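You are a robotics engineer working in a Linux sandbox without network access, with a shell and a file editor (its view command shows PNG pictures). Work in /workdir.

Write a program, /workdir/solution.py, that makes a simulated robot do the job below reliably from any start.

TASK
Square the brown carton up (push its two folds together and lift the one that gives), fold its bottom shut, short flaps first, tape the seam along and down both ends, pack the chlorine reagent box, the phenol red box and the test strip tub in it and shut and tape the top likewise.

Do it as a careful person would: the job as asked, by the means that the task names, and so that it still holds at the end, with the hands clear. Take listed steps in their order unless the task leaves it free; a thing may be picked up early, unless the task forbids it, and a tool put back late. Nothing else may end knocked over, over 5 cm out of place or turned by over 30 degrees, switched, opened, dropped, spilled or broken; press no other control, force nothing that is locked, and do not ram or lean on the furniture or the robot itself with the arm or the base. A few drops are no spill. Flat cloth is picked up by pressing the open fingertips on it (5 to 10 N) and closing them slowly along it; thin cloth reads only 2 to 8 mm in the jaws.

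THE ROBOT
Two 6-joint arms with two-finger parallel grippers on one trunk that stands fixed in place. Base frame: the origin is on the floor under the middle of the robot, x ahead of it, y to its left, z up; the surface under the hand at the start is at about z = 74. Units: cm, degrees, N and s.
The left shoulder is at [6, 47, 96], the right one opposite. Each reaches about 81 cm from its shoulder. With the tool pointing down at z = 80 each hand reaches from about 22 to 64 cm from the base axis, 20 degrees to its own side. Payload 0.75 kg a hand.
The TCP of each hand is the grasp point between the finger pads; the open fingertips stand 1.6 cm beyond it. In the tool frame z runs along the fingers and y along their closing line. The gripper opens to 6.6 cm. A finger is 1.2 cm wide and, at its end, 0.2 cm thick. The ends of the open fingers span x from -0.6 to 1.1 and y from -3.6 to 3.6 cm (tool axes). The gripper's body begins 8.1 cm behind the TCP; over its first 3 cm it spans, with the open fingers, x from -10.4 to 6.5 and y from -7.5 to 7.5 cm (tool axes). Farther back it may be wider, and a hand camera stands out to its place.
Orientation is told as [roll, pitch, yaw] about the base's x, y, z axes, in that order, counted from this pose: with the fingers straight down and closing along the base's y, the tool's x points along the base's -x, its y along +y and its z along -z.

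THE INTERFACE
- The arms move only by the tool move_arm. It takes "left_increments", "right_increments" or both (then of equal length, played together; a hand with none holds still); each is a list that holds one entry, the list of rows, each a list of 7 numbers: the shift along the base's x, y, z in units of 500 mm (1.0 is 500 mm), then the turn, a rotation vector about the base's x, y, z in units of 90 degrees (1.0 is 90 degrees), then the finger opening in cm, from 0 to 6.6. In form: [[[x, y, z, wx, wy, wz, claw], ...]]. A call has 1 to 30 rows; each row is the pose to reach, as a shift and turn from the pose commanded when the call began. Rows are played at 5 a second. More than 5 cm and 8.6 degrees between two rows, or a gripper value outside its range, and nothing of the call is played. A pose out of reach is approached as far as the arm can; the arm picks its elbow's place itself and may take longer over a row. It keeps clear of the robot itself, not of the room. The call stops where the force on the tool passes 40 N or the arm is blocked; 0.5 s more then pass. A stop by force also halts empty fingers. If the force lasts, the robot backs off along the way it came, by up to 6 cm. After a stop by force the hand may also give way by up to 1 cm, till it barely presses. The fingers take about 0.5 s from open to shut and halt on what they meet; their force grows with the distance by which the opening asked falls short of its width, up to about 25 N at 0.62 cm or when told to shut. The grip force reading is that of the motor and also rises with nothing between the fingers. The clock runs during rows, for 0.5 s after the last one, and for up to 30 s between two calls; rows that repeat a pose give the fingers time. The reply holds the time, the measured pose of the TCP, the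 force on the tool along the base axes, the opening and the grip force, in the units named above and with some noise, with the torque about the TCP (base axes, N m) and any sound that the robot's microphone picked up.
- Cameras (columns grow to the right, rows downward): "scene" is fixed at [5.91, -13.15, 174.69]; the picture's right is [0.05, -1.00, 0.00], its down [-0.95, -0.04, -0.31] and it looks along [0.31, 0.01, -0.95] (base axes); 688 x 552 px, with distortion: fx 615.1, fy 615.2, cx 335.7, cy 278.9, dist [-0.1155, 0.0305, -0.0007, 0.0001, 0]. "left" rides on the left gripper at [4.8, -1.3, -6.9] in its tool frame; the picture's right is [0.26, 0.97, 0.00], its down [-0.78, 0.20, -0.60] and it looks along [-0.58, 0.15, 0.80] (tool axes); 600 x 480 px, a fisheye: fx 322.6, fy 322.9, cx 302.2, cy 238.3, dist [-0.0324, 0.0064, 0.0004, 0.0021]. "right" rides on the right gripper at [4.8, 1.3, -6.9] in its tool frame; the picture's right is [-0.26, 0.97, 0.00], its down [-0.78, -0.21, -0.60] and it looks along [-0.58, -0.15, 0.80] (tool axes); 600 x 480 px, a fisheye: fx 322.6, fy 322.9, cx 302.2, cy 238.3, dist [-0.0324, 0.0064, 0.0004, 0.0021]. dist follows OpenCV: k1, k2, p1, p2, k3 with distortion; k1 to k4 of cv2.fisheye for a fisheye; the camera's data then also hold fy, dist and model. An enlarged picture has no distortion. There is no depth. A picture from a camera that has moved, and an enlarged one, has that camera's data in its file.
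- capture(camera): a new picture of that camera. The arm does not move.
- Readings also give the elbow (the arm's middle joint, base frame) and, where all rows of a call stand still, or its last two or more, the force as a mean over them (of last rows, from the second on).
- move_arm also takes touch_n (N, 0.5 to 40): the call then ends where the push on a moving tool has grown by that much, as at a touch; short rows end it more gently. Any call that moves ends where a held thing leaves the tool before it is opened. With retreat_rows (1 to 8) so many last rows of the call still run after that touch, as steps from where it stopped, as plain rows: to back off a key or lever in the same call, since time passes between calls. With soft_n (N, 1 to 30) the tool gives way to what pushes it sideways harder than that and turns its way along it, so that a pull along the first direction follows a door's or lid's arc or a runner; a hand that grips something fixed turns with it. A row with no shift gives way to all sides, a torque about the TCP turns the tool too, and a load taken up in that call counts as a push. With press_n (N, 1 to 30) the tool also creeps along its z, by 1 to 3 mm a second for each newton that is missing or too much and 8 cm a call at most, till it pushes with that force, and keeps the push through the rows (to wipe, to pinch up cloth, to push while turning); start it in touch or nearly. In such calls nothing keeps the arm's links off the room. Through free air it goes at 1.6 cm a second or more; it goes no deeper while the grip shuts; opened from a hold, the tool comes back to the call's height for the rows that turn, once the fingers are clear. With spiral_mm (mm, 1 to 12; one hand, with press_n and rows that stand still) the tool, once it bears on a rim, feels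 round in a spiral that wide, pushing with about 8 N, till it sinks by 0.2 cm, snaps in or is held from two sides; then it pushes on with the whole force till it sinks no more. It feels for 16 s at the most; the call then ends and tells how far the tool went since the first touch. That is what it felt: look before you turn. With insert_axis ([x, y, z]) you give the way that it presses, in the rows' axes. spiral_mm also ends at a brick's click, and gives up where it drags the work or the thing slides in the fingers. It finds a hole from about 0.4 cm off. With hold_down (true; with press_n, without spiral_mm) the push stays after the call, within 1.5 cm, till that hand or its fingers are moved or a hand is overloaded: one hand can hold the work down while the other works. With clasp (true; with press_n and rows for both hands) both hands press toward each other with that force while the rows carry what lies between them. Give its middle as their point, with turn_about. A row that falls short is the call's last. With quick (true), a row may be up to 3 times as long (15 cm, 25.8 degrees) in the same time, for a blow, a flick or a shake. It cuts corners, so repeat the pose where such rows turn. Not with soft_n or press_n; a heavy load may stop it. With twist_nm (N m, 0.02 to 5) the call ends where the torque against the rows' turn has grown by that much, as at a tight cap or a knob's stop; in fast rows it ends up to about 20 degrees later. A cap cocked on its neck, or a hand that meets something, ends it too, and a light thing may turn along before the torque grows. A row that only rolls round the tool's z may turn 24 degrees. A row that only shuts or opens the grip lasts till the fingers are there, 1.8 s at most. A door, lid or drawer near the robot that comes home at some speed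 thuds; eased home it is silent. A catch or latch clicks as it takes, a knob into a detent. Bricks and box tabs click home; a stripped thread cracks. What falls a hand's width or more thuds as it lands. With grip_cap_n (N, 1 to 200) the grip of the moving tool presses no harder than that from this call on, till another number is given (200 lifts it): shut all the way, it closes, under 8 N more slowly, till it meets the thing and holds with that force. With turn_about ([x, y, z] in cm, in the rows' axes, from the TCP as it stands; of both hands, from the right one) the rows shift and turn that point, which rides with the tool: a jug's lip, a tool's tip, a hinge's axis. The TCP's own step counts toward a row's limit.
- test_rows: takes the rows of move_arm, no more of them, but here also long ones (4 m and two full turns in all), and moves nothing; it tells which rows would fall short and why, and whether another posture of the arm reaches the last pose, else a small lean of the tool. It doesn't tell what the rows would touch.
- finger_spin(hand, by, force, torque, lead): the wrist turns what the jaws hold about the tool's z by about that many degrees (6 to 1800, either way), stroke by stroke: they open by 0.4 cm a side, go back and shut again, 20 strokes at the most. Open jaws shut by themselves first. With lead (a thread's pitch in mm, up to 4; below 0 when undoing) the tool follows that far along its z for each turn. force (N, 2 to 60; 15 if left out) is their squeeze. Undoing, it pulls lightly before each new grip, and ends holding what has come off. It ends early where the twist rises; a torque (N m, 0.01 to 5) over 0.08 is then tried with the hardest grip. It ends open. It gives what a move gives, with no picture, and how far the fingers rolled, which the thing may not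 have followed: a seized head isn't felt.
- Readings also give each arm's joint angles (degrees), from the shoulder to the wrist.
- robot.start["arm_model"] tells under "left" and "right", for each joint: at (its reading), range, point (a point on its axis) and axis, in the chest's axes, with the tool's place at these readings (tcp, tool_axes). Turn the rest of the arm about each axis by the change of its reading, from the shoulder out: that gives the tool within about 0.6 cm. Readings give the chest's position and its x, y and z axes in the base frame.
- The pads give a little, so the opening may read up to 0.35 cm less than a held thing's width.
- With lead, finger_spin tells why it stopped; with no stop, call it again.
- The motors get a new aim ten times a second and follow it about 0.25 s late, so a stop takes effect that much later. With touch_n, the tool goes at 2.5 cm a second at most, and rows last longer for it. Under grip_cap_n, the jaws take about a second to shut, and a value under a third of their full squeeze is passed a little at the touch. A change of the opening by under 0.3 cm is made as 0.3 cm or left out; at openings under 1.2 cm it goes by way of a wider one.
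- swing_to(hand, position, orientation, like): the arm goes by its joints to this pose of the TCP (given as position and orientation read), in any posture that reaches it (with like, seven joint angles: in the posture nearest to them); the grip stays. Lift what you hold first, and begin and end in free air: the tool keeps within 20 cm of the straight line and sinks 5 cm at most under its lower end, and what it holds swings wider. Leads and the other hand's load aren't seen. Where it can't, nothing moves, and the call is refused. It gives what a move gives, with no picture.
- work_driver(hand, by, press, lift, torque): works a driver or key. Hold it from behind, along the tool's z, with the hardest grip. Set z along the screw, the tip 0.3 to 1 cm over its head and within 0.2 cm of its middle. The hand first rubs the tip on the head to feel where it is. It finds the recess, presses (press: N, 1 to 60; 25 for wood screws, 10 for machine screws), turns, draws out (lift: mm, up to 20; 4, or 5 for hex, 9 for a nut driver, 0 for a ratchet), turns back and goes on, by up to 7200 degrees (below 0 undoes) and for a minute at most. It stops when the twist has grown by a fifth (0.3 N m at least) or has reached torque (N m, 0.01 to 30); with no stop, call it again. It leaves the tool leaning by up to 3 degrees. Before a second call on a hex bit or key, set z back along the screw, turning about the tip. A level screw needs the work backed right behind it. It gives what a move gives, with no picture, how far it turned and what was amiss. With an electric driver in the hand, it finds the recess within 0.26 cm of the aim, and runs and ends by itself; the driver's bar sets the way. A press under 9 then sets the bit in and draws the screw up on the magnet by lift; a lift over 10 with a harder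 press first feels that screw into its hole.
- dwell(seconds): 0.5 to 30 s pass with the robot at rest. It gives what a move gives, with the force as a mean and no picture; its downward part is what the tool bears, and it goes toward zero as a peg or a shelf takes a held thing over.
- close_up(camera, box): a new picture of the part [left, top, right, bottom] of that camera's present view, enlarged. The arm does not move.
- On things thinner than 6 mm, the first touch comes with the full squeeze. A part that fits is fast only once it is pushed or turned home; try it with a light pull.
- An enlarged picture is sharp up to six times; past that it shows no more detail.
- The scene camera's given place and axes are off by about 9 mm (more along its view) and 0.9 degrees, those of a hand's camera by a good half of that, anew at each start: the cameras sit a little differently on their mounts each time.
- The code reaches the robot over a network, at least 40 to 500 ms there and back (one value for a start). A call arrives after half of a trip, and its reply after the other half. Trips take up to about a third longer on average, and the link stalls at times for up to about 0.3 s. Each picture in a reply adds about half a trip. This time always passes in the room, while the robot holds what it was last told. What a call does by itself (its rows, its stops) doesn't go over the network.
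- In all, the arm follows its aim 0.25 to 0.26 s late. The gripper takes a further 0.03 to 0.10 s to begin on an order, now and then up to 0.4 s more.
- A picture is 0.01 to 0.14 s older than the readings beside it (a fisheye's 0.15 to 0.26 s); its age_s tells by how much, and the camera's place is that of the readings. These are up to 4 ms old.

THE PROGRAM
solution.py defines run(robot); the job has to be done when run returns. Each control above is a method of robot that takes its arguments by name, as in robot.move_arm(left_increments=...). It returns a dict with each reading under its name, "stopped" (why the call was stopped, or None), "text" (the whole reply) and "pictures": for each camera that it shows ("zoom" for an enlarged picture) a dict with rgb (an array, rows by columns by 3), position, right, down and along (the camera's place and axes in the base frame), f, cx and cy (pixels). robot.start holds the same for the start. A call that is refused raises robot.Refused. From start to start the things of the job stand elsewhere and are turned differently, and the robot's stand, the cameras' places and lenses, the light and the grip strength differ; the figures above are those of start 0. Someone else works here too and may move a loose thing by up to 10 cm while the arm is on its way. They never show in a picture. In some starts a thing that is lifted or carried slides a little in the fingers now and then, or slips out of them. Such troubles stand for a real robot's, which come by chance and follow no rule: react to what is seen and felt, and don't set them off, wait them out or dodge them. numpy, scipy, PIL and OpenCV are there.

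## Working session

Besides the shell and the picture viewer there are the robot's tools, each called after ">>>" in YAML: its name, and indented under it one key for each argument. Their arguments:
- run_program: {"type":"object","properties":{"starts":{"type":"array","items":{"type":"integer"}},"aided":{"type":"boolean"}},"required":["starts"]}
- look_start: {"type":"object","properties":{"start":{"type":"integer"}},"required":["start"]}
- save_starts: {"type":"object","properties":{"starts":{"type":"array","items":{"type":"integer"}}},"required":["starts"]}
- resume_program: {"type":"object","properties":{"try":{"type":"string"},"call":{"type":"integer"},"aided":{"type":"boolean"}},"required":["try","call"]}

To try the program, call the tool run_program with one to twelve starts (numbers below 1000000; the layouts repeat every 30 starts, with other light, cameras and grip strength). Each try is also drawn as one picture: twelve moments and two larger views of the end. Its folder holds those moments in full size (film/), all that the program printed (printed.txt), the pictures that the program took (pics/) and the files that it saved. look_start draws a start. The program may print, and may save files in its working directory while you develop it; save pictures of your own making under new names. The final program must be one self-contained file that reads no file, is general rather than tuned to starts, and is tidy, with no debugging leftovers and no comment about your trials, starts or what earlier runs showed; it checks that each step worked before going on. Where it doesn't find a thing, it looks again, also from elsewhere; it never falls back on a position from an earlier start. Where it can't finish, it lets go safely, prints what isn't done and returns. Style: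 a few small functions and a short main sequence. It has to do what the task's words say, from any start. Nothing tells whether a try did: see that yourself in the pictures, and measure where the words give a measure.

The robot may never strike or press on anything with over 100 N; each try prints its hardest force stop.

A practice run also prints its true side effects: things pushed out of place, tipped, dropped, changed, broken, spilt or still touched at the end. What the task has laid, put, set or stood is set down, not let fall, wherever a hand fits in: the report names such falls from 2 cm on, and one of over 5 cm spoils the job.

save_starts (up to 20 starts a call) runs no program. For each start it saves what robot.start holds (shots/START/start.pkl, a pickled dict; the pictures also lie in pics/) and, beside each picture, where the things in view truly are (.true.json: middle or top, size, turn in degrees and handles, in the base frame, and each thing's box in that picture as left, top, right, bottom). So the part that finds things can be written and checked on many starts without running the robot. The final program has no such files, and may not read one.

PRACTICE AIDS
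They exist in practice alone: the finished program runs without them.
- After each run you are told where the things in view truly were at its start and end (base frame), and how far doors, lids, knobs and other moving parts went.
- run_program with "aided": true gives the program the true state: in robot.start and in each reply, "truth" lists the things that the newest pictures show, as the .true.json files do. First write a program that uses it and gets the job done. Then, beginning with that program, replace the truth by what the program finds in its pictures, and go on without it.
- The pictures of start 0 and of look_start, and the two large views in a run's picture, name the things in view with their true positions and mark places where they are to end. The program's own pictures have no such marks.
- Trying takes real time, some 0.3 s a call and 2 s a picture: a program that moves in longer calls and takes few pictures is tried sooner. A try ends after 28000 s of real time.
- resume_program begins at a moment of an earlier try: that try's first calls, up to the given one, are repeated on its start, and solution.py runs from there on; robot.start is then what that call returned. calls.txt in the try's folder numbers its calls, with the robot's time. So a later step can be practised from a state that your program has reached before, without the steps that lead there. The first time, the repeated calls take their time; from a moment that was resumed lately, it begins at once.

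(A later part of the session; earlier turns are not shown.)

```bash
cd /workdir; cat job.py
```

```text
# ---------------------------------------------------------------- common moves

WORK = vec(40, -2, 84)
SHUT_TIP, LOWER_TIP = vec(0.2, 0, 1.6), vec(0.2, -3.4, 1.6)
BODY = box((-10.4, -7.5, -14), (6.5, 7.5, -8.1))  # of the gripper, in the tool's frame


def leaning(arm, angle):
    """The fingers down, closing along y and leaning towards the other arm."""
    return rot(X, -arm.side * angle) @ DOWN


def fits(arm, pose):
    """Whether the TCP can take this pose with the gripper clear of the table and of the robot's base."""
    x, _, z = point(pose, BODY).T
    return arm.reaches(pose) and z.min() > TABLE + 2 and ((x > 19.5) | (z > 84.2)).all()


def aimed(arm, target, axes, distance):
    """The pose from which a hand's camera sees a target clear of the fingers."""
    sight = axes @ unit([-0.25, 0.08 * arm.side, 1])
    return target - sight * distance - axes @ vec(4.8, -1.3 * arm.side, -6.9), axes


def set_hand(arm, opening, tip=ZERO):
    arm.grip, arm.tip = opening, tip


def rise(rig, *arms, height=101):
    """Take the hands straight up, as far as they reach."""
    routes = {}
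    for arm in arms:
        poses = [raised(arm.aim, lift) for lift in np.arange(0, height - arm.aim[0][2], 1)]
        routes[arm] = [arm.aim, *filter(arm.reaches, poses)][-1:]
    rig.move(routes, push=dict.fromkeys(arms, ZERO))


def withdraw(rig, *arms):
    """Take empty hands up and to the places from where they watch the work."""
    rise(rig, *arms)
    for arm in arms:
        set_hand(arm, OPEN)
    rig.swing({arm: aimed(arm, WORK, leaning(arm, 48), 46) for arm in arms}, hold=2)
    for arm in arms:
        arm.resync()


def watch(rig, thing):
    withdraw(rig, *rig.arms)
    thing.find(rig.look(*rig.arms))


def hover(rig, thing, goals, height):
    """Bring the tips over their goals, make sure that the thing is still there, and lower them nearly."""
    rig.swing({arm: raised(goal, height) for arm, goal in goals.items()}, hold=2)
    if not thing.stayed(rig.look(*rig.free)):
        raise Trouble(f"the {thing.name} was moved")
    rig.move({arm: [raised(goal, 1.5)] for arm, goal in goals.items()}, hold=1)
    rig.settle(*goals)


def survey(rig, arm, place, leans, known=(), distance=38):
    """Pictures of a place on the table with the hand leaning forward and inward, the known things left out."""
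    views = []
    for forward, inward in leans:
        pose = aimed(arm, vec(*place, TABLE), rot(Y, -forward) @ leaning(arm, inward), distance)
        if fits(arm, pose):
            rig.swing({arm: pose}, hold=2)
            views += rig.look(arm)
    for view, other in product(views, known):
        view.ignore(other)
    return views


def search(rig, arm, thing, places, known=()):
    """Look for a thing from one place after another, and then at it from all sides."""
    leans = [(0, 25), (0, 55), (35, 10), (0, -5)]
    for lean, place in product(leans, places):
        with suppress(Trouble):
            thing.find(survey(rig, arm, place, [lean], known))
            return thing.find(survey(rig, arm, thing.x[:2], leans, known))
    raise Trouble(f"the {thing.name} is nowhere to be seen")


# ---------------------------------------------------------------- getting ready

ARM_ERRORS = vec(*[0.35] * 6, 0.6, 0.6, 0.6, 2, 2, 2, 0.5, 0.5, 0.5)
SIGHTS = [(0, 0, -110), (-20, 60, -110), (20, 60, -110), (35, 60, -110), (20, 30, -55), (-20, 60, -55),
          (0, 60, 55), (-20, 30, 55), (0, 0, 55), (-20, 60, 110), (20, 30, 110), (35, 30, 110)]
SLOTS = [vec(x, y) for y in (16, 26, 18, 24, 21) for x in (27, 54)]  # places that no work on the carton comes near
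ITEM_AREA = [(42, 16), (34, 24), (50, 4), (50, 28), (34, 2)]


def park(rig, *arms):
    for arm in arms:
        set_hand(arm, OPEN)
    rig.swing({arm: (vec(30, 52 * arm.side, 104), leaning(arm, 20)) for arm in arms}, hold=2)


def calibrate(rig, carton):
    """Learn where the cameras and the joints' zeros truly are from pictures of the flat carton."""
    park(rig, *rig.arms)
    views = [view for y in (-30, -18, -6) for view in survey(rig, rig.right, (36, y), [(0, 25)], distance=46)]
    carton.x = carton.guesses(views)[0]
    park(rig, rig.right)
    middle, views = point(carton.pose, carton.middle), []
    for arm in rig.arms:
        for forward, inward, roll in SIGHTS:
            axes = rot(Y, -forward) @ leaning(arm, inward) @ rot(Z, roll * arm.side)
            poses = [aimed(arm, middle, axes, distance) for distance in (30, 38, 46, 56)]
            for pose in [pose for pose in poses if pose[0][0] > 26 and pose[0][2] > 89 and fits(arm, pose)][:1]:
                rig.swing({arm: pose}, hold=2)
                views += rig.look(arm)
        park(rig, arm)

    def shape(x):
        rig.left.errors, rig.right.errors = np.split(x[3:], 2)
        return lying_shape([*x[:3], 2])

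    _, guess = climb(views, carton.model, vec(*carton.x[:3], 2), vec(2, 2, 8, 0))
    x, support = fit(views, Model(shape, (CARD,), 0), np.r_[guess[:3], np.zeros(30)],
                     np.r_[5, 5, 8, ARM_ERRORS, ARM_ERRORS], (50, 40, 30, 30, 20, 20, 12, 12, 8, 5, 3, 3))
    shape(x if support > 0.7 else 0 * x)
    if support <= 0.7:
        raise Trouble("the pictures of the carton do not agree")
    carton.x = vec(*x[:3], 2)


def pick(rig, arm, item, hold):
    """Take an item in the hand; hold is the TCP's pose in the item's frame."""
    set_hand(arm, OPEN)
    rig.swing({arm: backed(item.at(*hold), 12)}, hold=2)
    if item.find(rig.look(arm)) > 2:
        raise Trouble(f"the {item.name} was moved")
    rig.go(arm, backed(item.at(*hold), 5), hold=1)
    rig.settle(arm)
    rig.go(arm, item.at(*hold), speed=1.5, hold=1)
    rig.clench(arm, 0, item.squeeze)
    check_held(arm, item)


def check_held(arm, item):
    if abs(arm.width - item.width) > 0.8:
        raise Trouble(f"the {item.name} is not in the hand")


def put(rig, arm, item, hold, place):
    """Lower the item in the hand onto its place and let go."""
    pose = within(place, *hold)
    rig.go(arm, raised(pose, 2), hold=1)
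    rig.settle(arm)
    check_held(arm, item)
    rig.go(arm, pose, speed=1, hold=1)
    rig.clench(arm, min(OPEN, item.width + 1.6))
    item.x = vec(*place[0][:2], heading(place[1][:, 0]))


def ways_to_move(arm, item, spots, things):
    """The grips, most upright first, that take an item to one of the free spots, and its pose there."""
    outward, room = unit((item.pose[0] - arm.shoulder) * (1, 1, 0)), vec(item.length / 2 + 1, 4.6)
    free = [spot for spot in spots if all(thing.clears(spot, room) for thing in things if thing is not item)]
    if item.round:
        item.x[2] = heading(outward)
    yaws = arm.side * vec(-30, -60, -90) if item.round else (0, 180)
    for tilt, flip, spot, yaw in product(range(0, 56, 5), (0, 180), free, yaws):
        lean = rot(np.cross(outward, Z) @ item.pose[1], tilt)
        hold, place = (Z * (item.height - 0.4), lean @ rot(Z, flip) @ DOWN), on_table(*spot, yaw)
        ends = item.at(*hold), within(place, *hold)
        if abs(arm.solve(ends[1])[5]) < 120 and all(
                fits(arm, pose) and arm.reaches(raised(pose, 6), backed(pose, 12)) for pose in ends):
            yield arm, item, hold, place


def clear_table(rig, carton, items):
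    """Set the items aside, each in a slot and lengthwise. What the left hand cannot reach, the right one passes."""
    for item in items:
        search(rig, rig.left, item, ITEM_AREA, [carton])
    for _ in range(7):
        loose, things = [item for item in items if not item.stowed()], [carton, *items]
        if not loose:
            return
        ways = chain(*[ways_to_move(rig.left, item, SLOTS, things) for item in loose],
                     *[ways_to_move(rig.right, item, item.x[:2] + vec((-8, 8), (-3, 9), (-11, 3)), things)
                       for item in loose])
        for arm, item, hold, place in islice(ways, 1):
            park(rig, rig.left if arm is rig.right else rig.right)
            pick(rig, arm, item, hold)
            rig.shift(arm, Z * 6)
            rig.swing({arm: raised(within(place, *hold), 6)}, speed=3)
            put(rig, arm, item, hold, place)
            set_hand(arm, OPEN)
            rig.go(arm, backed(arm.aim, 12), hold=2)
            item.find(rig.look(arm))
    raise Trouble("the items cannot be set aside")


def drag(rig, carton):
    """Slide the flat carton to where both hands can work on it."""
    def finger(arm, pose, height=0.8):
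        return within(pose, (0, 10 * arm.side - 4, height), leaning(arm, 15 + 15 * arm.side))

    goal = vec(44.2, -1, -2)
    for _ in range(6):
        watch(rig, carton)
        lack = goal - carton.x[:3]
        if (np.abs(lack) < (1.1, 2, 5)).all():
            return
        end = goal + np.clip(lack, (-0.3, -0.8, -4), (0.3, 0.8, 4))  # the fingers trail
        stations = on_table(end[0], min(carton.x[1], end[1]), end[2]), on_table(*end)
        arms = [arm for arm in rig.arms if arm.reaches(*[finger(arm, pose, 9) for pose in (carton.pose, *stations)])]
        for arm in arms:
            set_hand(arm, 0 if arm is rig.left else OPEN, SHUT_TIP)
        hover(rig, carton, {arm: finger(arm, carton.pose) for arm in arms}, 8)
        for arm in arms:
            rig.bear(arm, -Z * 6, 3)
        rig.move({arm: [finger(arm, pose, arm.aim[0][2] - TABLE) for pose in stations] for arm in arms},
                 speed=1.2, hold=2)
    raise Trouble("the carton does not slide into place")


# ---------------------------------------------------------------- squaring up

def loosen(rig, carton):
    """Pin the lower layer and lift the right fold, so that the carton no longer lies dead flat."""
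    left, right = rig.arms
    for arm in rig.arms:
        set_hand(arm, OPEN, LOWER_TIP)
    hover(rig, carton, {left: carton.at((-13.8, 4, 0), rot(Y, -35) @ rot(Z, -90) @ DOWN),
                        right: carton.at((-8.5, -28, 0), leaning(right, 42))}, 10)
    across, along, _ = carton.pose[1].T
    for arm in rig.arms:
        rig.bear(arm, -Z * 3, 3)
        rig.shift(arm, Z * (0.6 if arm is left else 0.2), push=ZERO, hold=1)
        rig.settle(arm)
    rig.shift(left, across * 2, speed=0.5, hold=1)
    rig.bear(left, -Z * 6, 2)
    rig.shift(right, along * 3.5, speed=0.7, hold=1)
    start, axes = right.aim
    arc = [(start + (along * (1 - cos(angle)) + Z * sin(angle)) * 15, axes) for angle in (0, 10, 20, 30)]
    rig.go(right, *arc, speed=1, hold=10)
    rig.go(right, *arc[::-1], (start - along * 4.5 + Z * 0.3, axes), speed=1.5)
    rig.shift(left, Z * 1.2 - across * 0.6, Z * 6 - across, push=ZERO)


def stop_left_fold(rig, carton, ready):
    """Set the left fingers against the left fold, and bring the right ones to the pose that is given."""
    set_hand(rig.left, 0, SHUT_TIP)
    hover(rig, carton, {rig.left: carton.at((0, 11.9, 0), leaning(rig.left, 45)), rig.right: raised(ready, -1.5)}, 8)
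    rig.bear(rig.left, -Z * 3, 3)


def clear_left_fold(rig, carton):
    rig.shift(rig.left, carton.pose[1] @ (0, 2, 3), carton.pose[1] @ (0, 12, 14), push=ZERO)


def push_folds(rig, carton):
    """Push the two folds together, and lift the right one as it gives."""
    def finger(angle, out=0):
        place = vec(0, -9.7 - out - 15.2 * cos(angle), max(0.9, 15.2 * sin(angle) - 1.2))
        return carton.at(place, DOWN)

    set_hand(rig.right, 0, SHUT_TIP)
    stop_left_fold(rig, carton, finger(carton.x[3], 3))
    rig.go(rig.right, *map(finger, np.linspace(carton.x[3], 80, 12)), speed=0.8, hold=1)
    rig.wait(4)
    rig.go(rig.right, *[finger(angle, out) for angle, out in ((70, 0.5), (55, 1.5), (45, 3), (45, 8))], speed=1.5)
    clear_left_fold(rig, carton)
    carton.x[3] = 45


def overbend(rig, carton, farthest):
    """Take the right fold between the fingers and lead it past square, for it springs back."""
    def corner(angle, radius):
        place = vec(0, -10.5 - radius * cos(angle), 0.35 + radius * sin(angle))
        return carton.at(place, leaning(right, 90 - max(42, angle / 2 + 5)))

    right, first = rig.right, min(carton.x[3], 88)
    set_hand(right, 2.4)
    stop_left_fold(rig, carton, backed(corner(first, 15.6), 4))
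    rig.go(right, *[corner(angle, 15.4) for angle in np.linspace(first, 88, 7)], corner(88, 15), speed=1)
    clear_left_fold(rig, carton)
    rig.go(right, *[corner(angle, 15.2) for angle in np.linspace(95, farthest, 6)], speed=1, hold=1)
    rig.wait(5)
    rig.go(right, *[corner(angle, 15.8) for angle in np.linspace(farthest, 85, 6)], speed=1.5)
    rig.go(right, backed(right.aim, 5))
    carton.x[3] = 88


def square(rig, carton):
    farthest = 128
    for _ in range(9):
        watch(rig, carton)
        if carton.x[3] > 86:
            return
        if carton.x[3] < 5.5:
            drag(rig, carton)
            loosen(rig, carton)
        elif carton.x[3] < 28:
            push_folds(rig, carton)
        else:
            overbend(rig, carton, farthest)
            farthest = min(farthest + 5, 135)
    raise Trouble("the carton does not stay square")


# ---------------------------------------------------------------- turning the carton

ON_FLAPS, ON_BOTTOM = 17.7, 10.5  # the heights of the upper hinges
ACROSS, ALONG, TURNED = vec(39, 0, 0), vec(36.5, -7, 80), vec(39, -3, -90)  # the places where it is worked on


def roll(rig, carton, half, start, end):
    """Clasp the carton between the fingertips of both hands, lift it, roll it about y and set it down.

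    start and end hold the point between the hands, the yaw, the roll and the tilt of the fingers.
    The carton can pivot on the fingertips, so that point is one from which it hangs as it is to stand.
    """
    def hand(arm, x, y, z, yaw, angle, tilt, out=0):
        axes = rot(Y, angle) @ np.column_stack([-Z, X * arm.side, -Y * arm.side]) @ rot(Y, tilt)
        return within((vec(x, y, z), rot(Z, yaw)), Y * arm.side * (half + out), axes)

    def check_clasp():
        if (rig.right.error - rig.left.error)[1] > 1.4:
            raise Trouble("the carton is not between the hands")

    for arm in rig.arms:
        set_hand(arm, 0, SHUT_TIP)
    rig.swing({arm: raised(hand(arm, *start, 9), 10) for arm in rig.arms})
    hover(rig, carton, {arm: hand(arm, *start, 9) for arm in rig.arms}, 1.5)
    rig.both(hand, [(*start, 3), (*start, 0.8)], speed=1.5)
    rig.both(hand, [start], push={arm: -Y * arm.side * 4 for arm in rig.arms}, hold=2)
    check_clasp()
    aloft = np.linspace(start, end, 13)
    aloft[:, 2] = TABLE + 19.5
    rig.both(hand, aloft, speed=1.5)
    check_clasp()
    rig.both(hand, [end], speed=0.8, hold=2)
    rig.both(hand, [(*end, 1)], push=dict.fromkeys(rig.arms, ZERO))
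    rig.both(hand, [(*end, 5)], speed=1.5)


def stand(rig, carton):
    """Stand the lying carton on its top flaps."""
    watch(rig, carton)
    if not carton.hinge:
        middle = point(carton.pose, (-3.6, 0.1 - 7.85 * cos(carton.x[3]), 7.85))
        roll(rig, carton, 11.35, (*middle, carton.x[2], 0, 15), (*ACROSS[:2], TABLE + 16.1, 0, 90, 0))
        carton.stands(*ACROSS, ON_FLAPS)


def turn_over(rig, carton):
    """Stand the carton on its taped bottom."""
    watch(rig, carton)
    start = (*carton.x[:2], TABLE + 8.8, wrap(carton.x[2], 90), 180, -25)
    roll(rig, carton, 7.85, start, (*TURNED[:2], TABLE + 9.3, 0, 0, 15))
    carton.stands(*TURNED, ON_BOTTOM)


def swivel(rig, carton, goal):
    """Take the carton by a long flap and bring it round to the goal."""
    for _ in range(4):
        watch(rig, carton)
        if (np.abs(carton.x[:3] - goal) < (1.2, 1.5, 4)).all():
            return
        arm = rig.left if carton.x[2] + goal[2] < -10 else rig.right
        hold = vec(-WIDTH / 2, 0, carton.hinge + FLAP - 1.7), leaning(arm, 12) @ rot(Z, -90 * arm.side)
        set_hand(arm, 5)
        hover(rig, carton, {arm: carton.at(*hold)}, 5.5)
        rig.go(arm, carton.at(*hold), speed=1.5)
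        rig.clench(arm, 0, 15)
        way = [within(on_table(*x), *hold) for x in np.linspace(carton.x[:3], goal, 7)]
        rig.go(arm, *[raised(pose, 0.6) for pose in way], way[-1], speed=1.5, hold=2)
        rig.clench(arm, 5)
        carton.x[:3] = goal
    raise Trouble("the carton does not turn into place")


# ---------------------------------------------------------------- folding

def fold_short_flaps(rig, carton):
    """Bend both short flaps far down into the carton and hold them there, so that they come to rest level."""
    def finger(arm, inward, height):
        axes = leaning(arm, 5) @ rot(Z, -45 * arm.side)
        return carton.facing((0, arm.side * (LENGTH / 2 - inward), height - 0.4), axes)

    for _ in range(3):
        swivel(rig, carton, ACROSS)
        if min(carton.x[3:5]) > 55:
            return
        for arm in rig.arms:
            set_hand(arm, 0, SHUT_TIP)
        hover(rig, carton, {arm: finger(arm, -2.5, 4) for arm in rig.arms}, 10)
        arc = [(4 * sin(angle), 4 * cos(angle)) for angle in range(-30, 121, 15)]
        rig.both(finger, [*arc, (2.5, -4), (1.8, -4.8)], speed=1, hold=1)
        rig.wait(25)
        rig.both(finger, [(3.5, -3), (3, 4), (0, 10)], speed=1.5)
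        carton.x[3:5] = 88
    raise Trouble("the short flaps do not stay down")


def fold_long_flaps(rig, carton):
    """Bend the long flaps down one after the other, each against the other hand, and hold them there."""
    def finger(arm, *places):
        inward, height = places[arm is rig.left]
        return carton.facing((0, arm.side * (7.85 - inward), 0.2 + height), leaning(arm, 45))

    arc = [(0.3, 4.6), (1.5, 4.5), (3, 4.3), (4.3, 3.8), (5, 2.8), (5, 1.5), (4.7, 0.2)]
    brace = [0.3, 1, 1.7, 2, 1.7, 1, 0.3]
    swivel(rig, carton, ALONG)
    for _ in range(3):
        if min(carton.x[5:]) > 30:
            return
        for arm in rig.arms:
            set_hand(arm, OPEN, vec(0.2, -3.3 * arm.side, 1.6))
        start = (-2.5, 4.6), (-2.5, 3)
        hover(rig, carton, {arm: finger(arm, *start) for arm in rig.arms}, 10)
        rig.both(finger, [start, *[(place, (more, 3)) for place, more in zip(arc, brace)],
                          *[((4.7 + more, 0.2), place) for place, more in zip(arc, brace)]], speed=0.7, hold=1)
        rig.wait(25)
        rig.both(finger, [(place, place) for place in ((3.5, 2), (2, 5), (-4, 9))], speed=1.5)
        carton.x[5:] = 48
        watch(rig, carton)
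    raise Trouble("the long flaps do not stay down")


# ---------------------------------------------------------------- taping

GUN_AREA = [(40, -52), (46, -62), (34, -42)]
GRASP, ROLLER = vec(-4.9, -1.7, 2.2), vec(13.75, -4.65, 3)  # in the gun's frame
UPRIGHT = np.column_stack([-Z, X, -Y])  # the gun's axes at work
CARRY = vec(32, -50, 99), DOWN
# The gun pivots between the pads. The hand's pitch to it when the handle rests on the camera, and at work:
RESTING, WORKING = 36.5, -15
HOLDING = 17  # the force with which the left hand holds the carton down
ROLLER_TIP = (ROLLER - GRASP) @ rot(Y, -WORKING) @ DOWN


def roller(carton, place, lean, pitch=WORKING):
    """The pose of the right hand's tip that puts the gun's roller at this place of the carton."""
    axes = rot(Y, -pitch) @ DOWN
    return within(carton.facing(place, rot(Y, -lean) @ UPRIGHT), GRASP - ROLLER + axes @ ROLLER_TIP, axes)


def take_gun(rig, gun):
    arm = rig.right
    search(rig, arm, gun, GUN_AREA)
    pick(rig, arm, gun, (GRASP + X * 0.5, DOWN))
    arm.load, arm.load_at = Z * 4.4, vec(-6.5, 2.5, 1)
    rig.go(arm, gun.at(GRASP + (3.5, 0, 11), DOWN), raised(arm.aim, 17), CARRY, speed=1.5)
    check_held(arm, gun)


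def return_gun(rig, gun):
    """Lay the gun down where it was taken. Its nose comes down first."""
    arm = rig.right
    set_hand(arm, 0)
    rig.swing({arm: CARRY}, speed=2.5)
    rig.go(arm, gun.at(GRASP + Z * 17, DOWN), gun.at(GRASP + (3.5, 0, 12), DOWN), speed=1.5)
    rig.go(arm, gun.at(GRASP + (1.5, 0, 7), DOWN), speed=0.8)
    arm.load = ZERO
    rig.go(arm, gun.at(GRASP + Z * 1.5, DOWN), gun.at(GRASP, DOWN), speed=0.8, hold=2)
    rig.clench(arm, OPEN)
    rig.go(arm, backed(arm.aim, 12), hold=2)


def hold_shut(rig, carton):
    """Press the long flaps down at the near end, a finger of the left hand on each."""
    def fingers(height):
        return carton.facing((-8, 0, height), rot(Y, -20) @ rot(Z, 180) @ DOWN)

    arm = rig.left
    set_hand(arm, OPEN, SHUT_TIP)
    hover(rig, carton, {arm: fingers(5)}, 3)
    for arm.grip, height in ((OPEN, 4), (5.6, 3), (4.8, 1.8), (4.8, 0.8)):
        rig.go(arm, fingers(height), speed=0.6)
    rig.bear(arm, -Z * HOLDING, 3)
    carton.x[5:] = 90


def set_gun(rig, carton):
    """With the gun's plate against the carton's side, turn the hand to its working pitch."""
    arm = rig.right
    set_hand(arm, 0, ROLLER_TIP)
    rig.swing({arm: roller(carton, (1, -20, 0), 5, RESTING)}, speed=2.5)
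    rig.go(arm, roller(carton, (1, -12, -2), 5, RESTING), speed=2, hold=1)
    rig.settle(arm)
    rig.clench(arm, 0, 10)
    rig.go(arm, *[roller(carton, (1, -10.7, -2), 5, pitch) for pitch in np.linspace(RESTING, WORKING - 1, 7)],
           speed=1.2, hold=2)
    rig.clench(arm, 0)
    rig.go(arm, roller(carton, (3, -13, -2), 5), roller(carton, (14.5, -13, -3), 9),
           roller(carton, (14.5, 0, -5), 9), speed=1.5, hold=1)
    rig.settle(arm)


def tape_end(rig, carton, end, start, finish):
    """Roll tape over the far (1) or the near (-1) end wall; start and finish are the roller's height and lean."""
    def wall(off, height, lean):
        return roller(carton, (end * (12.7 + off), 0, height), lean)

    (left, right), out = rig.arms, carton.facing(ZERO, np.eye(3))[1][:, 0] * end
    for force in (6, 7, 8):
        rips, depth = rig.rips, force * (0.28 if end > 0 else 0.1)  # the gun gives in the fingers
        rig.go(right, wall(1, *start), speed=1, hold=1)
        rig.move({right: [wall(-depth, *start)], left: [left.aim]},
                 push={right: -out * force, left: out * 3 - Z * HOLDING}, speed=0.5, hold=2)
        rig.go(right, wall(-depth, *finish), speed=0.4, hold=1)
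        rig.move({right: [wall(0.3, *finish)], left: [left.aim]}, push={right: ZERO, left: -Z * HOLDING}, speed=0.5)
        if rig.rips >= rips + 2:
            return
    raise Trouble("the tape does not stick to the end wall")


def tape_seam(rig, carton):
    """Roll the tape on along the seam, the left hand making way. Gives the roller's height there."""
    def seam(along, height, lean=11):
        return roller(carton, (along, 0, height), lean)

    def finger(*place):
        return carton.facing(place, leaning(left, 45) @ rot(Z, 135))

    (left, right), rips = rig.arms, rig.rips
    rig.go(right, seam(12.8, 2.4, 9), seam(11.8, 3.3), seam(10.2, 3.3), speed=0.6, hold=1)
    rig.bear(right, -Z * 8, 3)
    top = right.aim[0][2] - TABLE - carton.hinge
    rig.go(right, seam(1, top), speed=0.4, hold=1)
    rig.go(left, raised(left.aim, 3), finger(-8, 12, 5), push=ZERO)
    rig.go(right, seam(-10.8, top), speed=0.4, hold=1)
    if rig.rips < rips + 5:
        raise Trouble("the tape does not stick to the seam")
    left.grip = 0
    rig.go(left, finger(5, 12, 5), finger(5, 3.5, 3), finger(5, 3.5, 1), speed=2)
    rig.bear(left, -Z * HOLDING, 3)
    rig.go(right, seam(-11, top + 0.6), push=ZERO, speed=0.5)
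    rig.go(right, seam(-11.5, top + 0.8, 50), seam(-13.3, top, 55), speed=1.2)
    return top


def tape(rig, carton, gun):
    """Lay one strip up the far end, along the seam and down the near end."""
    left, right = rig.arms
    take_gun(rig, gun)
    hold_shut(rig, carton)
    set_gun(rig, carton)
    tape_end(rig, carton, 1, (-5, -2), (0, 5))
    top = tape_seam(rig, carton)
    tape_end(rig, carton, -1, (top - 3.7, 57), (top - 6.6, 57))
    rig.go(right, roller(carton, (-14.5, 0, 0), 50), roller(carton, (-14.5, 0, 4), 45),
           roller(carton, (-8, -18, 6), 15), speed=2)
    rig.shift(left, Z * 4, Y * 10 + Z * 3, push=ZERO)
    return_gun(rig, gun)


def work(rig, carton, items, gun):
    return [("find the carton", calibrate, carton),
            ("set the items aside", clear_table, carton, items),
            ("slide the carton into place", drag, carton),
            ("square the carton up", square, carton),
            ("stand the carton bottom up", stand, carton),
            ("fold the short bottom flaps", fold_short_flaps, carton),
            ("fold the long bottom flaps", fold_long_flaps, carton),
            ("tape the bottom", tape, carton, gun),
            ("turn the carton over", turn_over, carton)]
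```

```bash
cd /workdir; cat see.py; cat main.py
```

```text
# ---------------------------------------------------------------- pictures

CARD, MAGENTA, ORANGE, TEAL, BLUE = (37, 0.075), (-12, 0.08), (33, 0.09), (185, 0.09), (-144, 0.09)  # hue, strength
CORNERS = np.array(list(product((0, 1), repeat=3)), float)
EDGES = np.array([[i, j] for i in range(8) for j in range(i) if np.abs(CORNERS[i] - CORNERS[j]).sum() == 1])
GRID = np.stack(np.meshgrid(np.arange(14, 72, 0.5), np.arange(-85, 50, 0.5), TABLE), -1)[:, :, 0]

# shape(x) gives a thing's blocks for x = (x, y, yaw, ...); the last `blanks` of them hide its tints.
Model = namedtuple("Model", "shape tints blanks")


def sample(image, pixels):
    """The image's values at an array of pixels (rows x columns x 2)."""
    pixels = pixels.astype(np.float32)
    return cv2.remap(image, pixels[..., 0], pixels[..., 1], cv2.INTER_LINEAR, borderMode=cv2.BORDER_CONSTANT)


def edge_points(blocks):
    ends = blocks[:, EDGES]
    return ends[:, :, :1] + (ends[:, :, 1:] - ends[:, :, :1]) * np.linspace(0, 1, 13)[:, None]


def silhouette(model, pixels, size):
    mask = np.zeros(size, np.uint8)
    for i, one in enumerate(pixels):
        hull = cv2.convexHull((np.clip(one.reshape(-1, 2), -3000, 3000) * 16).astype(np.int32))
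        cv2.fillConvexPoly(mask, hull, 255 * (i < len(pixels) - model.blanks), shift=4)
    return mask


class View:
    """A picture of a hand's camera, and where that sat."""

    def __init__(self, picture, arm):
        self.lens, self.arm, self.q = picture, arm, arm.q
        p, R = arm.forward(self.q)
        self.at = R.T @ (picture["position"] - p)
        self.axes = R.T @ np.column_stack([picture["right"], picture["down"], picture["along"]])
        self.colours = self.balanced(cv2.GaussianBlur(picture["rgb"].astype(np.float32), (0, 0), 0.8))
        self.chroma = self.colours / (self.colours.sum(-1, keepdims=True) + 0.2) @ np.column_stack(
            [unit([2, -1, -1]), unit([0, 1, -1])]).astype(np.float32)
        dark = (self.colours.max(-1) < np.clip(0.5 - 3 * norm(self.chroma), 0.21, 0.33)).astype(np.uint8)
        self.hidden = cv2.dilate(cv2.erode(dark, np.ones((9, 9))), np.ones((15, 15))) > 0
        self.scores = {}

    @property
    def pose(self):
        errors = self.arm.errors
        return within(self.arm.pose_at(self.q), self.at + errors[:3], turn(errors[3:6]) @ self.axes)

    def project(self, points):
        (p, R), lens, k = self.pose, self.lens, self.lens["dist"]
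        x, y, z = np.moveaxis((points - p) @ R, -1, 0)
        r = np.hypot(x, y) + 1e-9
        t = np.minimum(np.arctan2(r, z), 1.5)
        t = t * (1 + k[0] * t ** 2 + k[1] * t ** 4 + k[2] * t ** 6 + k[3] * t ** 8)
        return np.stack([lens["f"] * x / r * t + lens["cx"], lens["fy"] * y / r * t + lens["cy"]], -1)

    def shows(self, pixels):
        return ((pixels >= 3) & (pixels < vec(*self.lens["rgb"].shape[1::-1]) - 4)).all(-1)

    def balanced(self, rgb):
        """Colours as shares of those of the bare table."""
        pixels = self.project(GRID[40:226, 14:88])
        seen = sample(rgb, pixels)[self.shows(pixels)]
        seen = seen[seen.max(1) < 250]
        if len(seen) < 20:
            seen = rgb.reshape(-1, 3)
        self.arm.whites.append(np.median(seen[seen.min(1) >= 0.6 * np.percentile(seen.min(1), 90)], axis=0))
        return rgb / np.median(self.arm.whites[:15], axis=0).astype(np.float32)

    def score(self, tints):
        """Above 0 where the picture has one of these tints, and not a number on the dark robot."""
        if tints not in self.scores:
            parts = [(self.chroma @ vec(cos(hue), sin(hue)) - strength, self.chroma @ vec(-sin(hue), cos(hue)))
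                     for hue, strength in tints]
            score = np.max([along - 2 * np.maximum(np.abs(across) - 0.03, 0) for along, across in parts], axis=0)
            score = cv2.morphologyEx(score.astype(np.float32), cv2.MORPH_CLOSE, np.ones((3, 3)))
            self.scores[tints] = np.where(self.hidden, np.nan, score).astype(np.float32)
        return self.scores[tints]

    def ignore(self, thing):
        """Treat the part of the picture that a thing takes up as hidden."""
        mask = silhouette(thing.model, self.project(edge_points(thing.model.shape(thing.x))), self.hidden.shape)
        self.hidden, self.scores = self.hidden | (cv2.dilate(mask, np.ones((13, 13))) > 0), {}

    def agreement(self, model, points):
        """The tinted area in a silhouette, less the rest of it and what is tinted around it, in square cm."""
        pixels = self.project(points)
        scale = self.lens["f"] / norm(points[0, 0, 0] - self.pose[0])
        margin = int(scale) + 1
        low = np.maximum(pixels.min((0, 1, 2)).astype(int) - margin, 0)
        high = np.maximum(pixels.max((0, 1, 2)).astype(int) + margin, 0)
        tinted = np.sign(self.score(model.tints)[low[1]:high[1], low[0]:high[0]])
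        if not tinted.size:
            return 0
        mask = silhouette(model, pixels - low, tinted.shape)
        around = cv2.dilate(mask, np.ones((2 * margin, 2 * margin))) > mask
        return (np.nansum(tinted[mask > 0]) - np.sum(tinted[around] > 0)) / scale ** 2

    def match(self, model, points, reach):
        """Of the outline's points: index, normal, way along it to the tint's border, and weight."""
        pixels = self.project(points)
        mask, along = silhouette(model, pixels, self.hidden.shape), np.gradient(pixels, axis=2)
        along[:, :, [0, -1]] = 0
        along, pixels = along.reshape(-1, 2), pixels.reshape(-1, 2)
        normals = along[:, ::-1] * (1, -1) / (norm(along)[:, None] + 1e-9)
        sides = sample(mask, pixels[:, None] + normals[:, None] * vec(-1.5, 1.5)[:, None]) / 255
        normals *= np.sign(sides[:, :1] - sides[:, 1:])
        slack = np.hypot(0.7, 30 / norm(points - self.pose[0]).reshape(-1, 1))  # pixels a step: more from near
        steps = np.arange(-reach - 2.5, reach + 3)
        lines = pixels[:, None] + (normals * slack)[:, None] * steps[:, None]
        profile = np.where(self.shows(lines), sample(self.score(model.tints), lines), np.nan)
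        seen = (np.ptp(sides, axis=1) > 0.8) & np.isfinite(profile[:, reach + 1:reach + 5]).all(1)
        profile, steps = np.clip(profile[seen], -0.12, 0.15), steps[2:-3] + 0.5
        drop = np.nan_to_num(profile[:, :-3] - profile[:, 3:])
        before, here, after = drop[:, :-2], drop[:, 1:-1], drop[:, 2:]
        border = (here > np.maximum(before, after)) & (here > 0.04) & (profile[:, :-5] > 0)
        ways = np.where(border, steps + (after - before) / np.maximum(4 * here - 2 * (before + after), 1e-6), 1e3)
        way = ways[np.arange(len(ways)), (border * here / (1 + (steps / reach) ** 2)).argmax(1)]
        return np.flatnonzero(seen), (normals / slack)[seen], way, np.minimum(norm(along / slack)[seen] / 5, 1)


def fit(views, model, guess, spread, reaches=(12, 8, 5, 3, 3)):
    """The x near the guess whose outline suits the views best, and the share of it that they bear out."""
    x = np.array(guess, float)
    for reach in reaches:
        points = edge_points(model.shape(x))
        matches = [view.match(model, points, reach) for view in views]

        def outline(x):
            points = edge_points(model.shape(x)).reshape(-1, 3)
            return np.concatenate([(view.project(points[index]) * normals).sum(1)
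                                   for view, (index, normals, *_) in zip(views, matches)])

        here = outline(x)
        slopes = np.column_stack([(outline(x + step) - here) * 100 for step in np.diag(spread) / 100])
        ways, worth = (np.concatenate([match[k] for match in matches]) for k in (2, 3))
        step = np.zeros(len(x))
        for _ in range(6):
            weighted = slopes.T * worth / (1 + ((slopes @ step - ways) / (reach / 3)) ** 2) ** 2 / reach ** 2 * 4
            step = np.linalg.solve(weighted @ slopes + np.eye(len(x)), weighted @ ways - (x - guess) / spread)
        x = x + step * spread
    return x, worth @ (np.abs(ways) < 2.5) / (worth.sum() + 5)


def climb(views, model, x, steps):
    """Go by ever finer steps to the best agreement. Gives it and its x."""
    def agreement(x):
        points = edge_points(model.shape(x))[:, :, ::4]
        return sum(view.agreement(model, points) for view in views)

    best, moves = agreement(x), np.diag(steps)
    for scale in (1, 0.5, 0.25):
        for _ in range(10):
            last = best
            for move in np.vstack([moves, -moves]) * scale:
                value = agreement(x + move)
                if value > best:
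                    x, best = x + move, value
            if best == last:
                break
    return best, x


def patches(view, tints, height, area):
    """The middles of the tinted patches at this height over the table that have about this area."""
    pixels = view.project(GRID + Z * height)
    tinted = (sample(view.score(tints), pixels) > 0) & view.shows(pixels)
    _, _, stats, middles = cv2.connectedComponentsWithStats(tinted.astype(np.uint8))
    sizes = stats[1:, cv2.CC_STAT_AREA] / 4 / area
    return [GRID[0, 0, :2] + middles[1 + i] / 2 for i in np.argsort(np.abs(np.log(sizes)))[:6] if 0.25 < sizes[i] < 5]


# ---------------------------------------------------------------- shapes

LENGTH, WIDTH, FLAP, CARD_THICKNESS = 22.35, 15.35, 7.5, 0.35  # of the carton, between the middles of its walls


def block(origin, a, b, c):
    """The corners of a block, from one of them and its three edges."""
    return origin + CORNERS @ np.array([a, b, c])


def box(low, high):
    return block(vec(*low), *np.diag(vec(*high) - low))


def drum(x, y, radius, low, high):
    """An upright cylinder, as blocks that cross."""
    bar = box((-radius, -radius * 0.2, low), (radius, radius * 0.2, high))
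    return [point((vec(x, y, 0), rot(Z, angle)), bar) for angle in np.arange(0, 180, 22.5)]


def rigid(blocks, *tints, blanks=0):
    return Model(lambda x: point(on_table(*x[:3]), blocks), tints, blanks)


def lying_shape(x):
    """The carton on its front wall, its bottom towards -x and its end walls raised by the angle x[3]."""
    rise = vec(0, -cos(x[3]), sin(x[3])) * 15.17
    left, right = vec(0, 11.13, 0.175), vec(0, -10.95 - 0.2 * sin(x[3]), 0.175)
    lift, blocks = Z * CARD_THICKNESS * cos(x[3]), []
    for start, way, hinge in ((left, right - left, 5.1), (left + lift, rise, 4.75),
                              (left + lift + rise, right - left, 5.1), (right, rise, 4.75)):
        across, inset = np.cross(unit(way), X) * CARD_THICKNESS, unit(way) * 0.4
        blocks.append(block(start - across / 2 - X * 5.05, X * 10.1, way, across))
        blocks += [block(start - across / 2 + end * hinge + inset, end * (FLAP + 0.05), way - 2 * inset, across)
                   for end in (X, -X)]
    return point(on_table(*x[:3]), blocks)


def standing(hinge):
    """The carton upright, its seam along y; x[3:] are the angles of its short flaps, then of its long ones."""
    def shape(x):
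        blocks = [box((-7.75, -11.25, hinge - 10.1), (7.75, 11.25, hinge)), box((-7.8, -10.7, 0), (7.8, 10.7, hinge)),
                  box((-7.2, -11.3, 0.4), (7.2, 11.3, hinge))]
        for out, angle in zip((Y, -Y, X, -X), x[3:]):
            short, along = abs(out[1]), np.cross(Z, out)
            half, span = (LENGTH / 2, WIDTH / 2 - 0.4) if short else (WIDTH / 2, LENGTH / 2 - 0.4)
            way, across = Z * cos(angle) - out * sin(angle), (out * cos(angle) + Z * sin(angle)) * CARD_THICKNESS
            start = out * half + Z * (hinge - 0.4 * short) - along * span - across / 2
            blocks.append(block(start, way * FLAP, along * 2 * span, across))
        return point(on_table(*x[:3]), blocks)
    return Model(shape, (CARD,), 0)


def packet(length, width, height, tint):
    """A box whose top is white but for a stripe."""
    return rigid([box((-length / 2, -width / 2, 0), (length / 2, width / 2, height)),
                  box((-length / 2, -width / 2, height), (length / 2, 0.08 * width, height))], tint, blanks=1)


class Thing:
    """Something on the table: x is where it was last seen, and spread how far off that may be."""

    proof = 0.6  # the share of its outline that the pictures must bear out

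    def __init__(self, name, model, middle, area, yaws, angles=()):
        self.name, self.model, self.middle, self.area, self.yaws = name, model, vec(*middle), area, yaws
        self.x, self.spread = vec(0, 0, 0, *angles), vec(1.5, 1.5, 8, *[12] * len(angles))

    @property
    def pose(self):
        return on_table(*self.x[:3])

    def at(self, local, axes):
        return within(self.pose, local, axes)

    def clears(self, place, room):
        """Whether it keeps out of the rectangle that reaches so far to either side of a place."""
        outline = self.model.shape(self.x)[..., :2].reshape(-1, 2)
        return ((outline.min(0) > place + room) | (outline.max(0) < place - room)).any()

    def stayed(self, views):
        x, support = fit(views, self.model, self.x, np.r_[self.spread[:3], np.ones(len(self.x) - 3)])
        return support > 0.35 and norm(x[:2] - self.x[:2]) < 1.4

    def guesses(self, views):
        """The poses all over the table that agree best with the views, the best first."""
        places = [place for view in views for place in patches(view, self.model.tints, self.middle[2], self.area)]
        starts = [vec(*(place - (rot(Z, yaw) @ self.middle)[:2]), yaw, *self.x[3:])
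                  for place, yaw in product(places, self.x[2] + vec(*self.yaws))]
        peaks = [climb(views, self.model, x, self.spread) for x in [self.x, *starts]]
        return [x for _, x in sorted(peaks, key=lambda peak: -peak[0])[:3]]

    def find(self, views):
        """Look for it where it was, then all over the table. Gives how far it has moved."""
        fits = [fit(views, self.model, self.x, self.spread) if views else (self.x, 0)]
        if views and fits[0][1] < 0.68:
            fits += [fit(views, self.model, guess, self.spread) for guess in self.guesses(views)]
        x, support = max(fits, key=lambda result: result[1])
        if support < self.proof:
            raise Trouble(f"the {self.name} is not to be seen")
        moved, self.x = norm(x[:2] - self.x[:2]), x
        return moved


class Carton(Thing):
    """The carton. While it lies, it has no hinge height."""

    def __init__(self):
        super().__init__("carton", Model(lying_shape, (CARD,), 0), (0, -7.5, 1), 900, (-30, 0, 30), [2])
        self.hinge = None

    def stands(self, x, y, yaw, hinge):
        """Take it to stand here, with the hinges of its upright flaps at this height over the table."""
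        super().__init__("carton", standing(hinge), (0, 0, hinge), 700, (-30, 0, 30), [0] * 4)
        self.x[:3], self.hinge = (x, y, yaw), hinge

    def facing(self, local, axes):
        """A pose from the middle of its hinges' plane, with y towards its left wall."""
        return within(raised(on_table(*self.x[:2], wrap(self.x[2], 90)), self.hinge), local, axes)


class Item(Thing):
    """Something to pack. Without a length it is round."""

    proof, squeeze = 0.45, 10

    def __init__(self, name, tint, width, height, length=None):
        self.round, self.width, self.height, self.length = not length, width, height, length or width
        if self.round:
            super().__init__(name, rigid(drum(0, 0, width / 2, 0, height), tint), (0, 0, height / 2), 28, [0])
        else:
            model = packet(length, width, height, tint)
            super().__init__(name, model, (0, 0.5, height - 0.5), 0.6 * length * width, range(0, 360, 30))

    def stowed(self):
        return min(norm(self.x[:2] - slot) for slot in SLOTS) < 2 and (self.round or abs(wrap(self.x[2], 180)) < 15)


def contents():
    return [Item("chlorine reagent box", MAGENTA, 4.8, 3.4, 9.5), Item("phenol red box", ORANGE, 4.4, 3.0, 7.5),
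            Item("test strip tub", TEAL, 4.85, 4.5)]


class Gun(Thing):
    """The tape gun. It lies on its plate, its nose towards x."""

    width, squeeze = 2.3, 200

    def __init__(self):
        blocks = [box((-15.35, -2.95, 1.6), (-2.3, -0.45, 4.2)), *drum(4, 0.9, 5.4, 0.6, 5.4)]
        super().__init__("tape gun", rigid(blocks, ORANGE, BLUE), (0.5, 0, 3), 140, (-30, 0, 30))


def recover(rig):
    """Let go and get clear."""
    for arm in rig.arms:
        with suppress(Trouble):
            rig.clench(arm, OPEN)
            rig.go(arm, backed(arm.aim, 2.5), push=ZERO)
    with suppress(Trouble):
        withdraw(rig, *rig.arms)


def attempt(rig, step, *things):
    """Do a step, and begin it anew where it fails."""
    for remaining in (3, 2, 1, 0):
        try:
            return step(rig, *things)
        except Trouble:
            recover(rig)
            if not remaining:
                raise


def run(robot):
    rig = Rig(robot)
    steps = work(rig, Carton(), contents(), Gun())
    for i, (_, step, *things) in enumerate(steps):
        try:
            attempt(rig, step, *things)
        except (Trouble, robot.Refused) as trouble:
            print(f"Stopped, because {trouble}. Not done:", "; ".join(name for name, *_ in steps[i:]))
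            return
```

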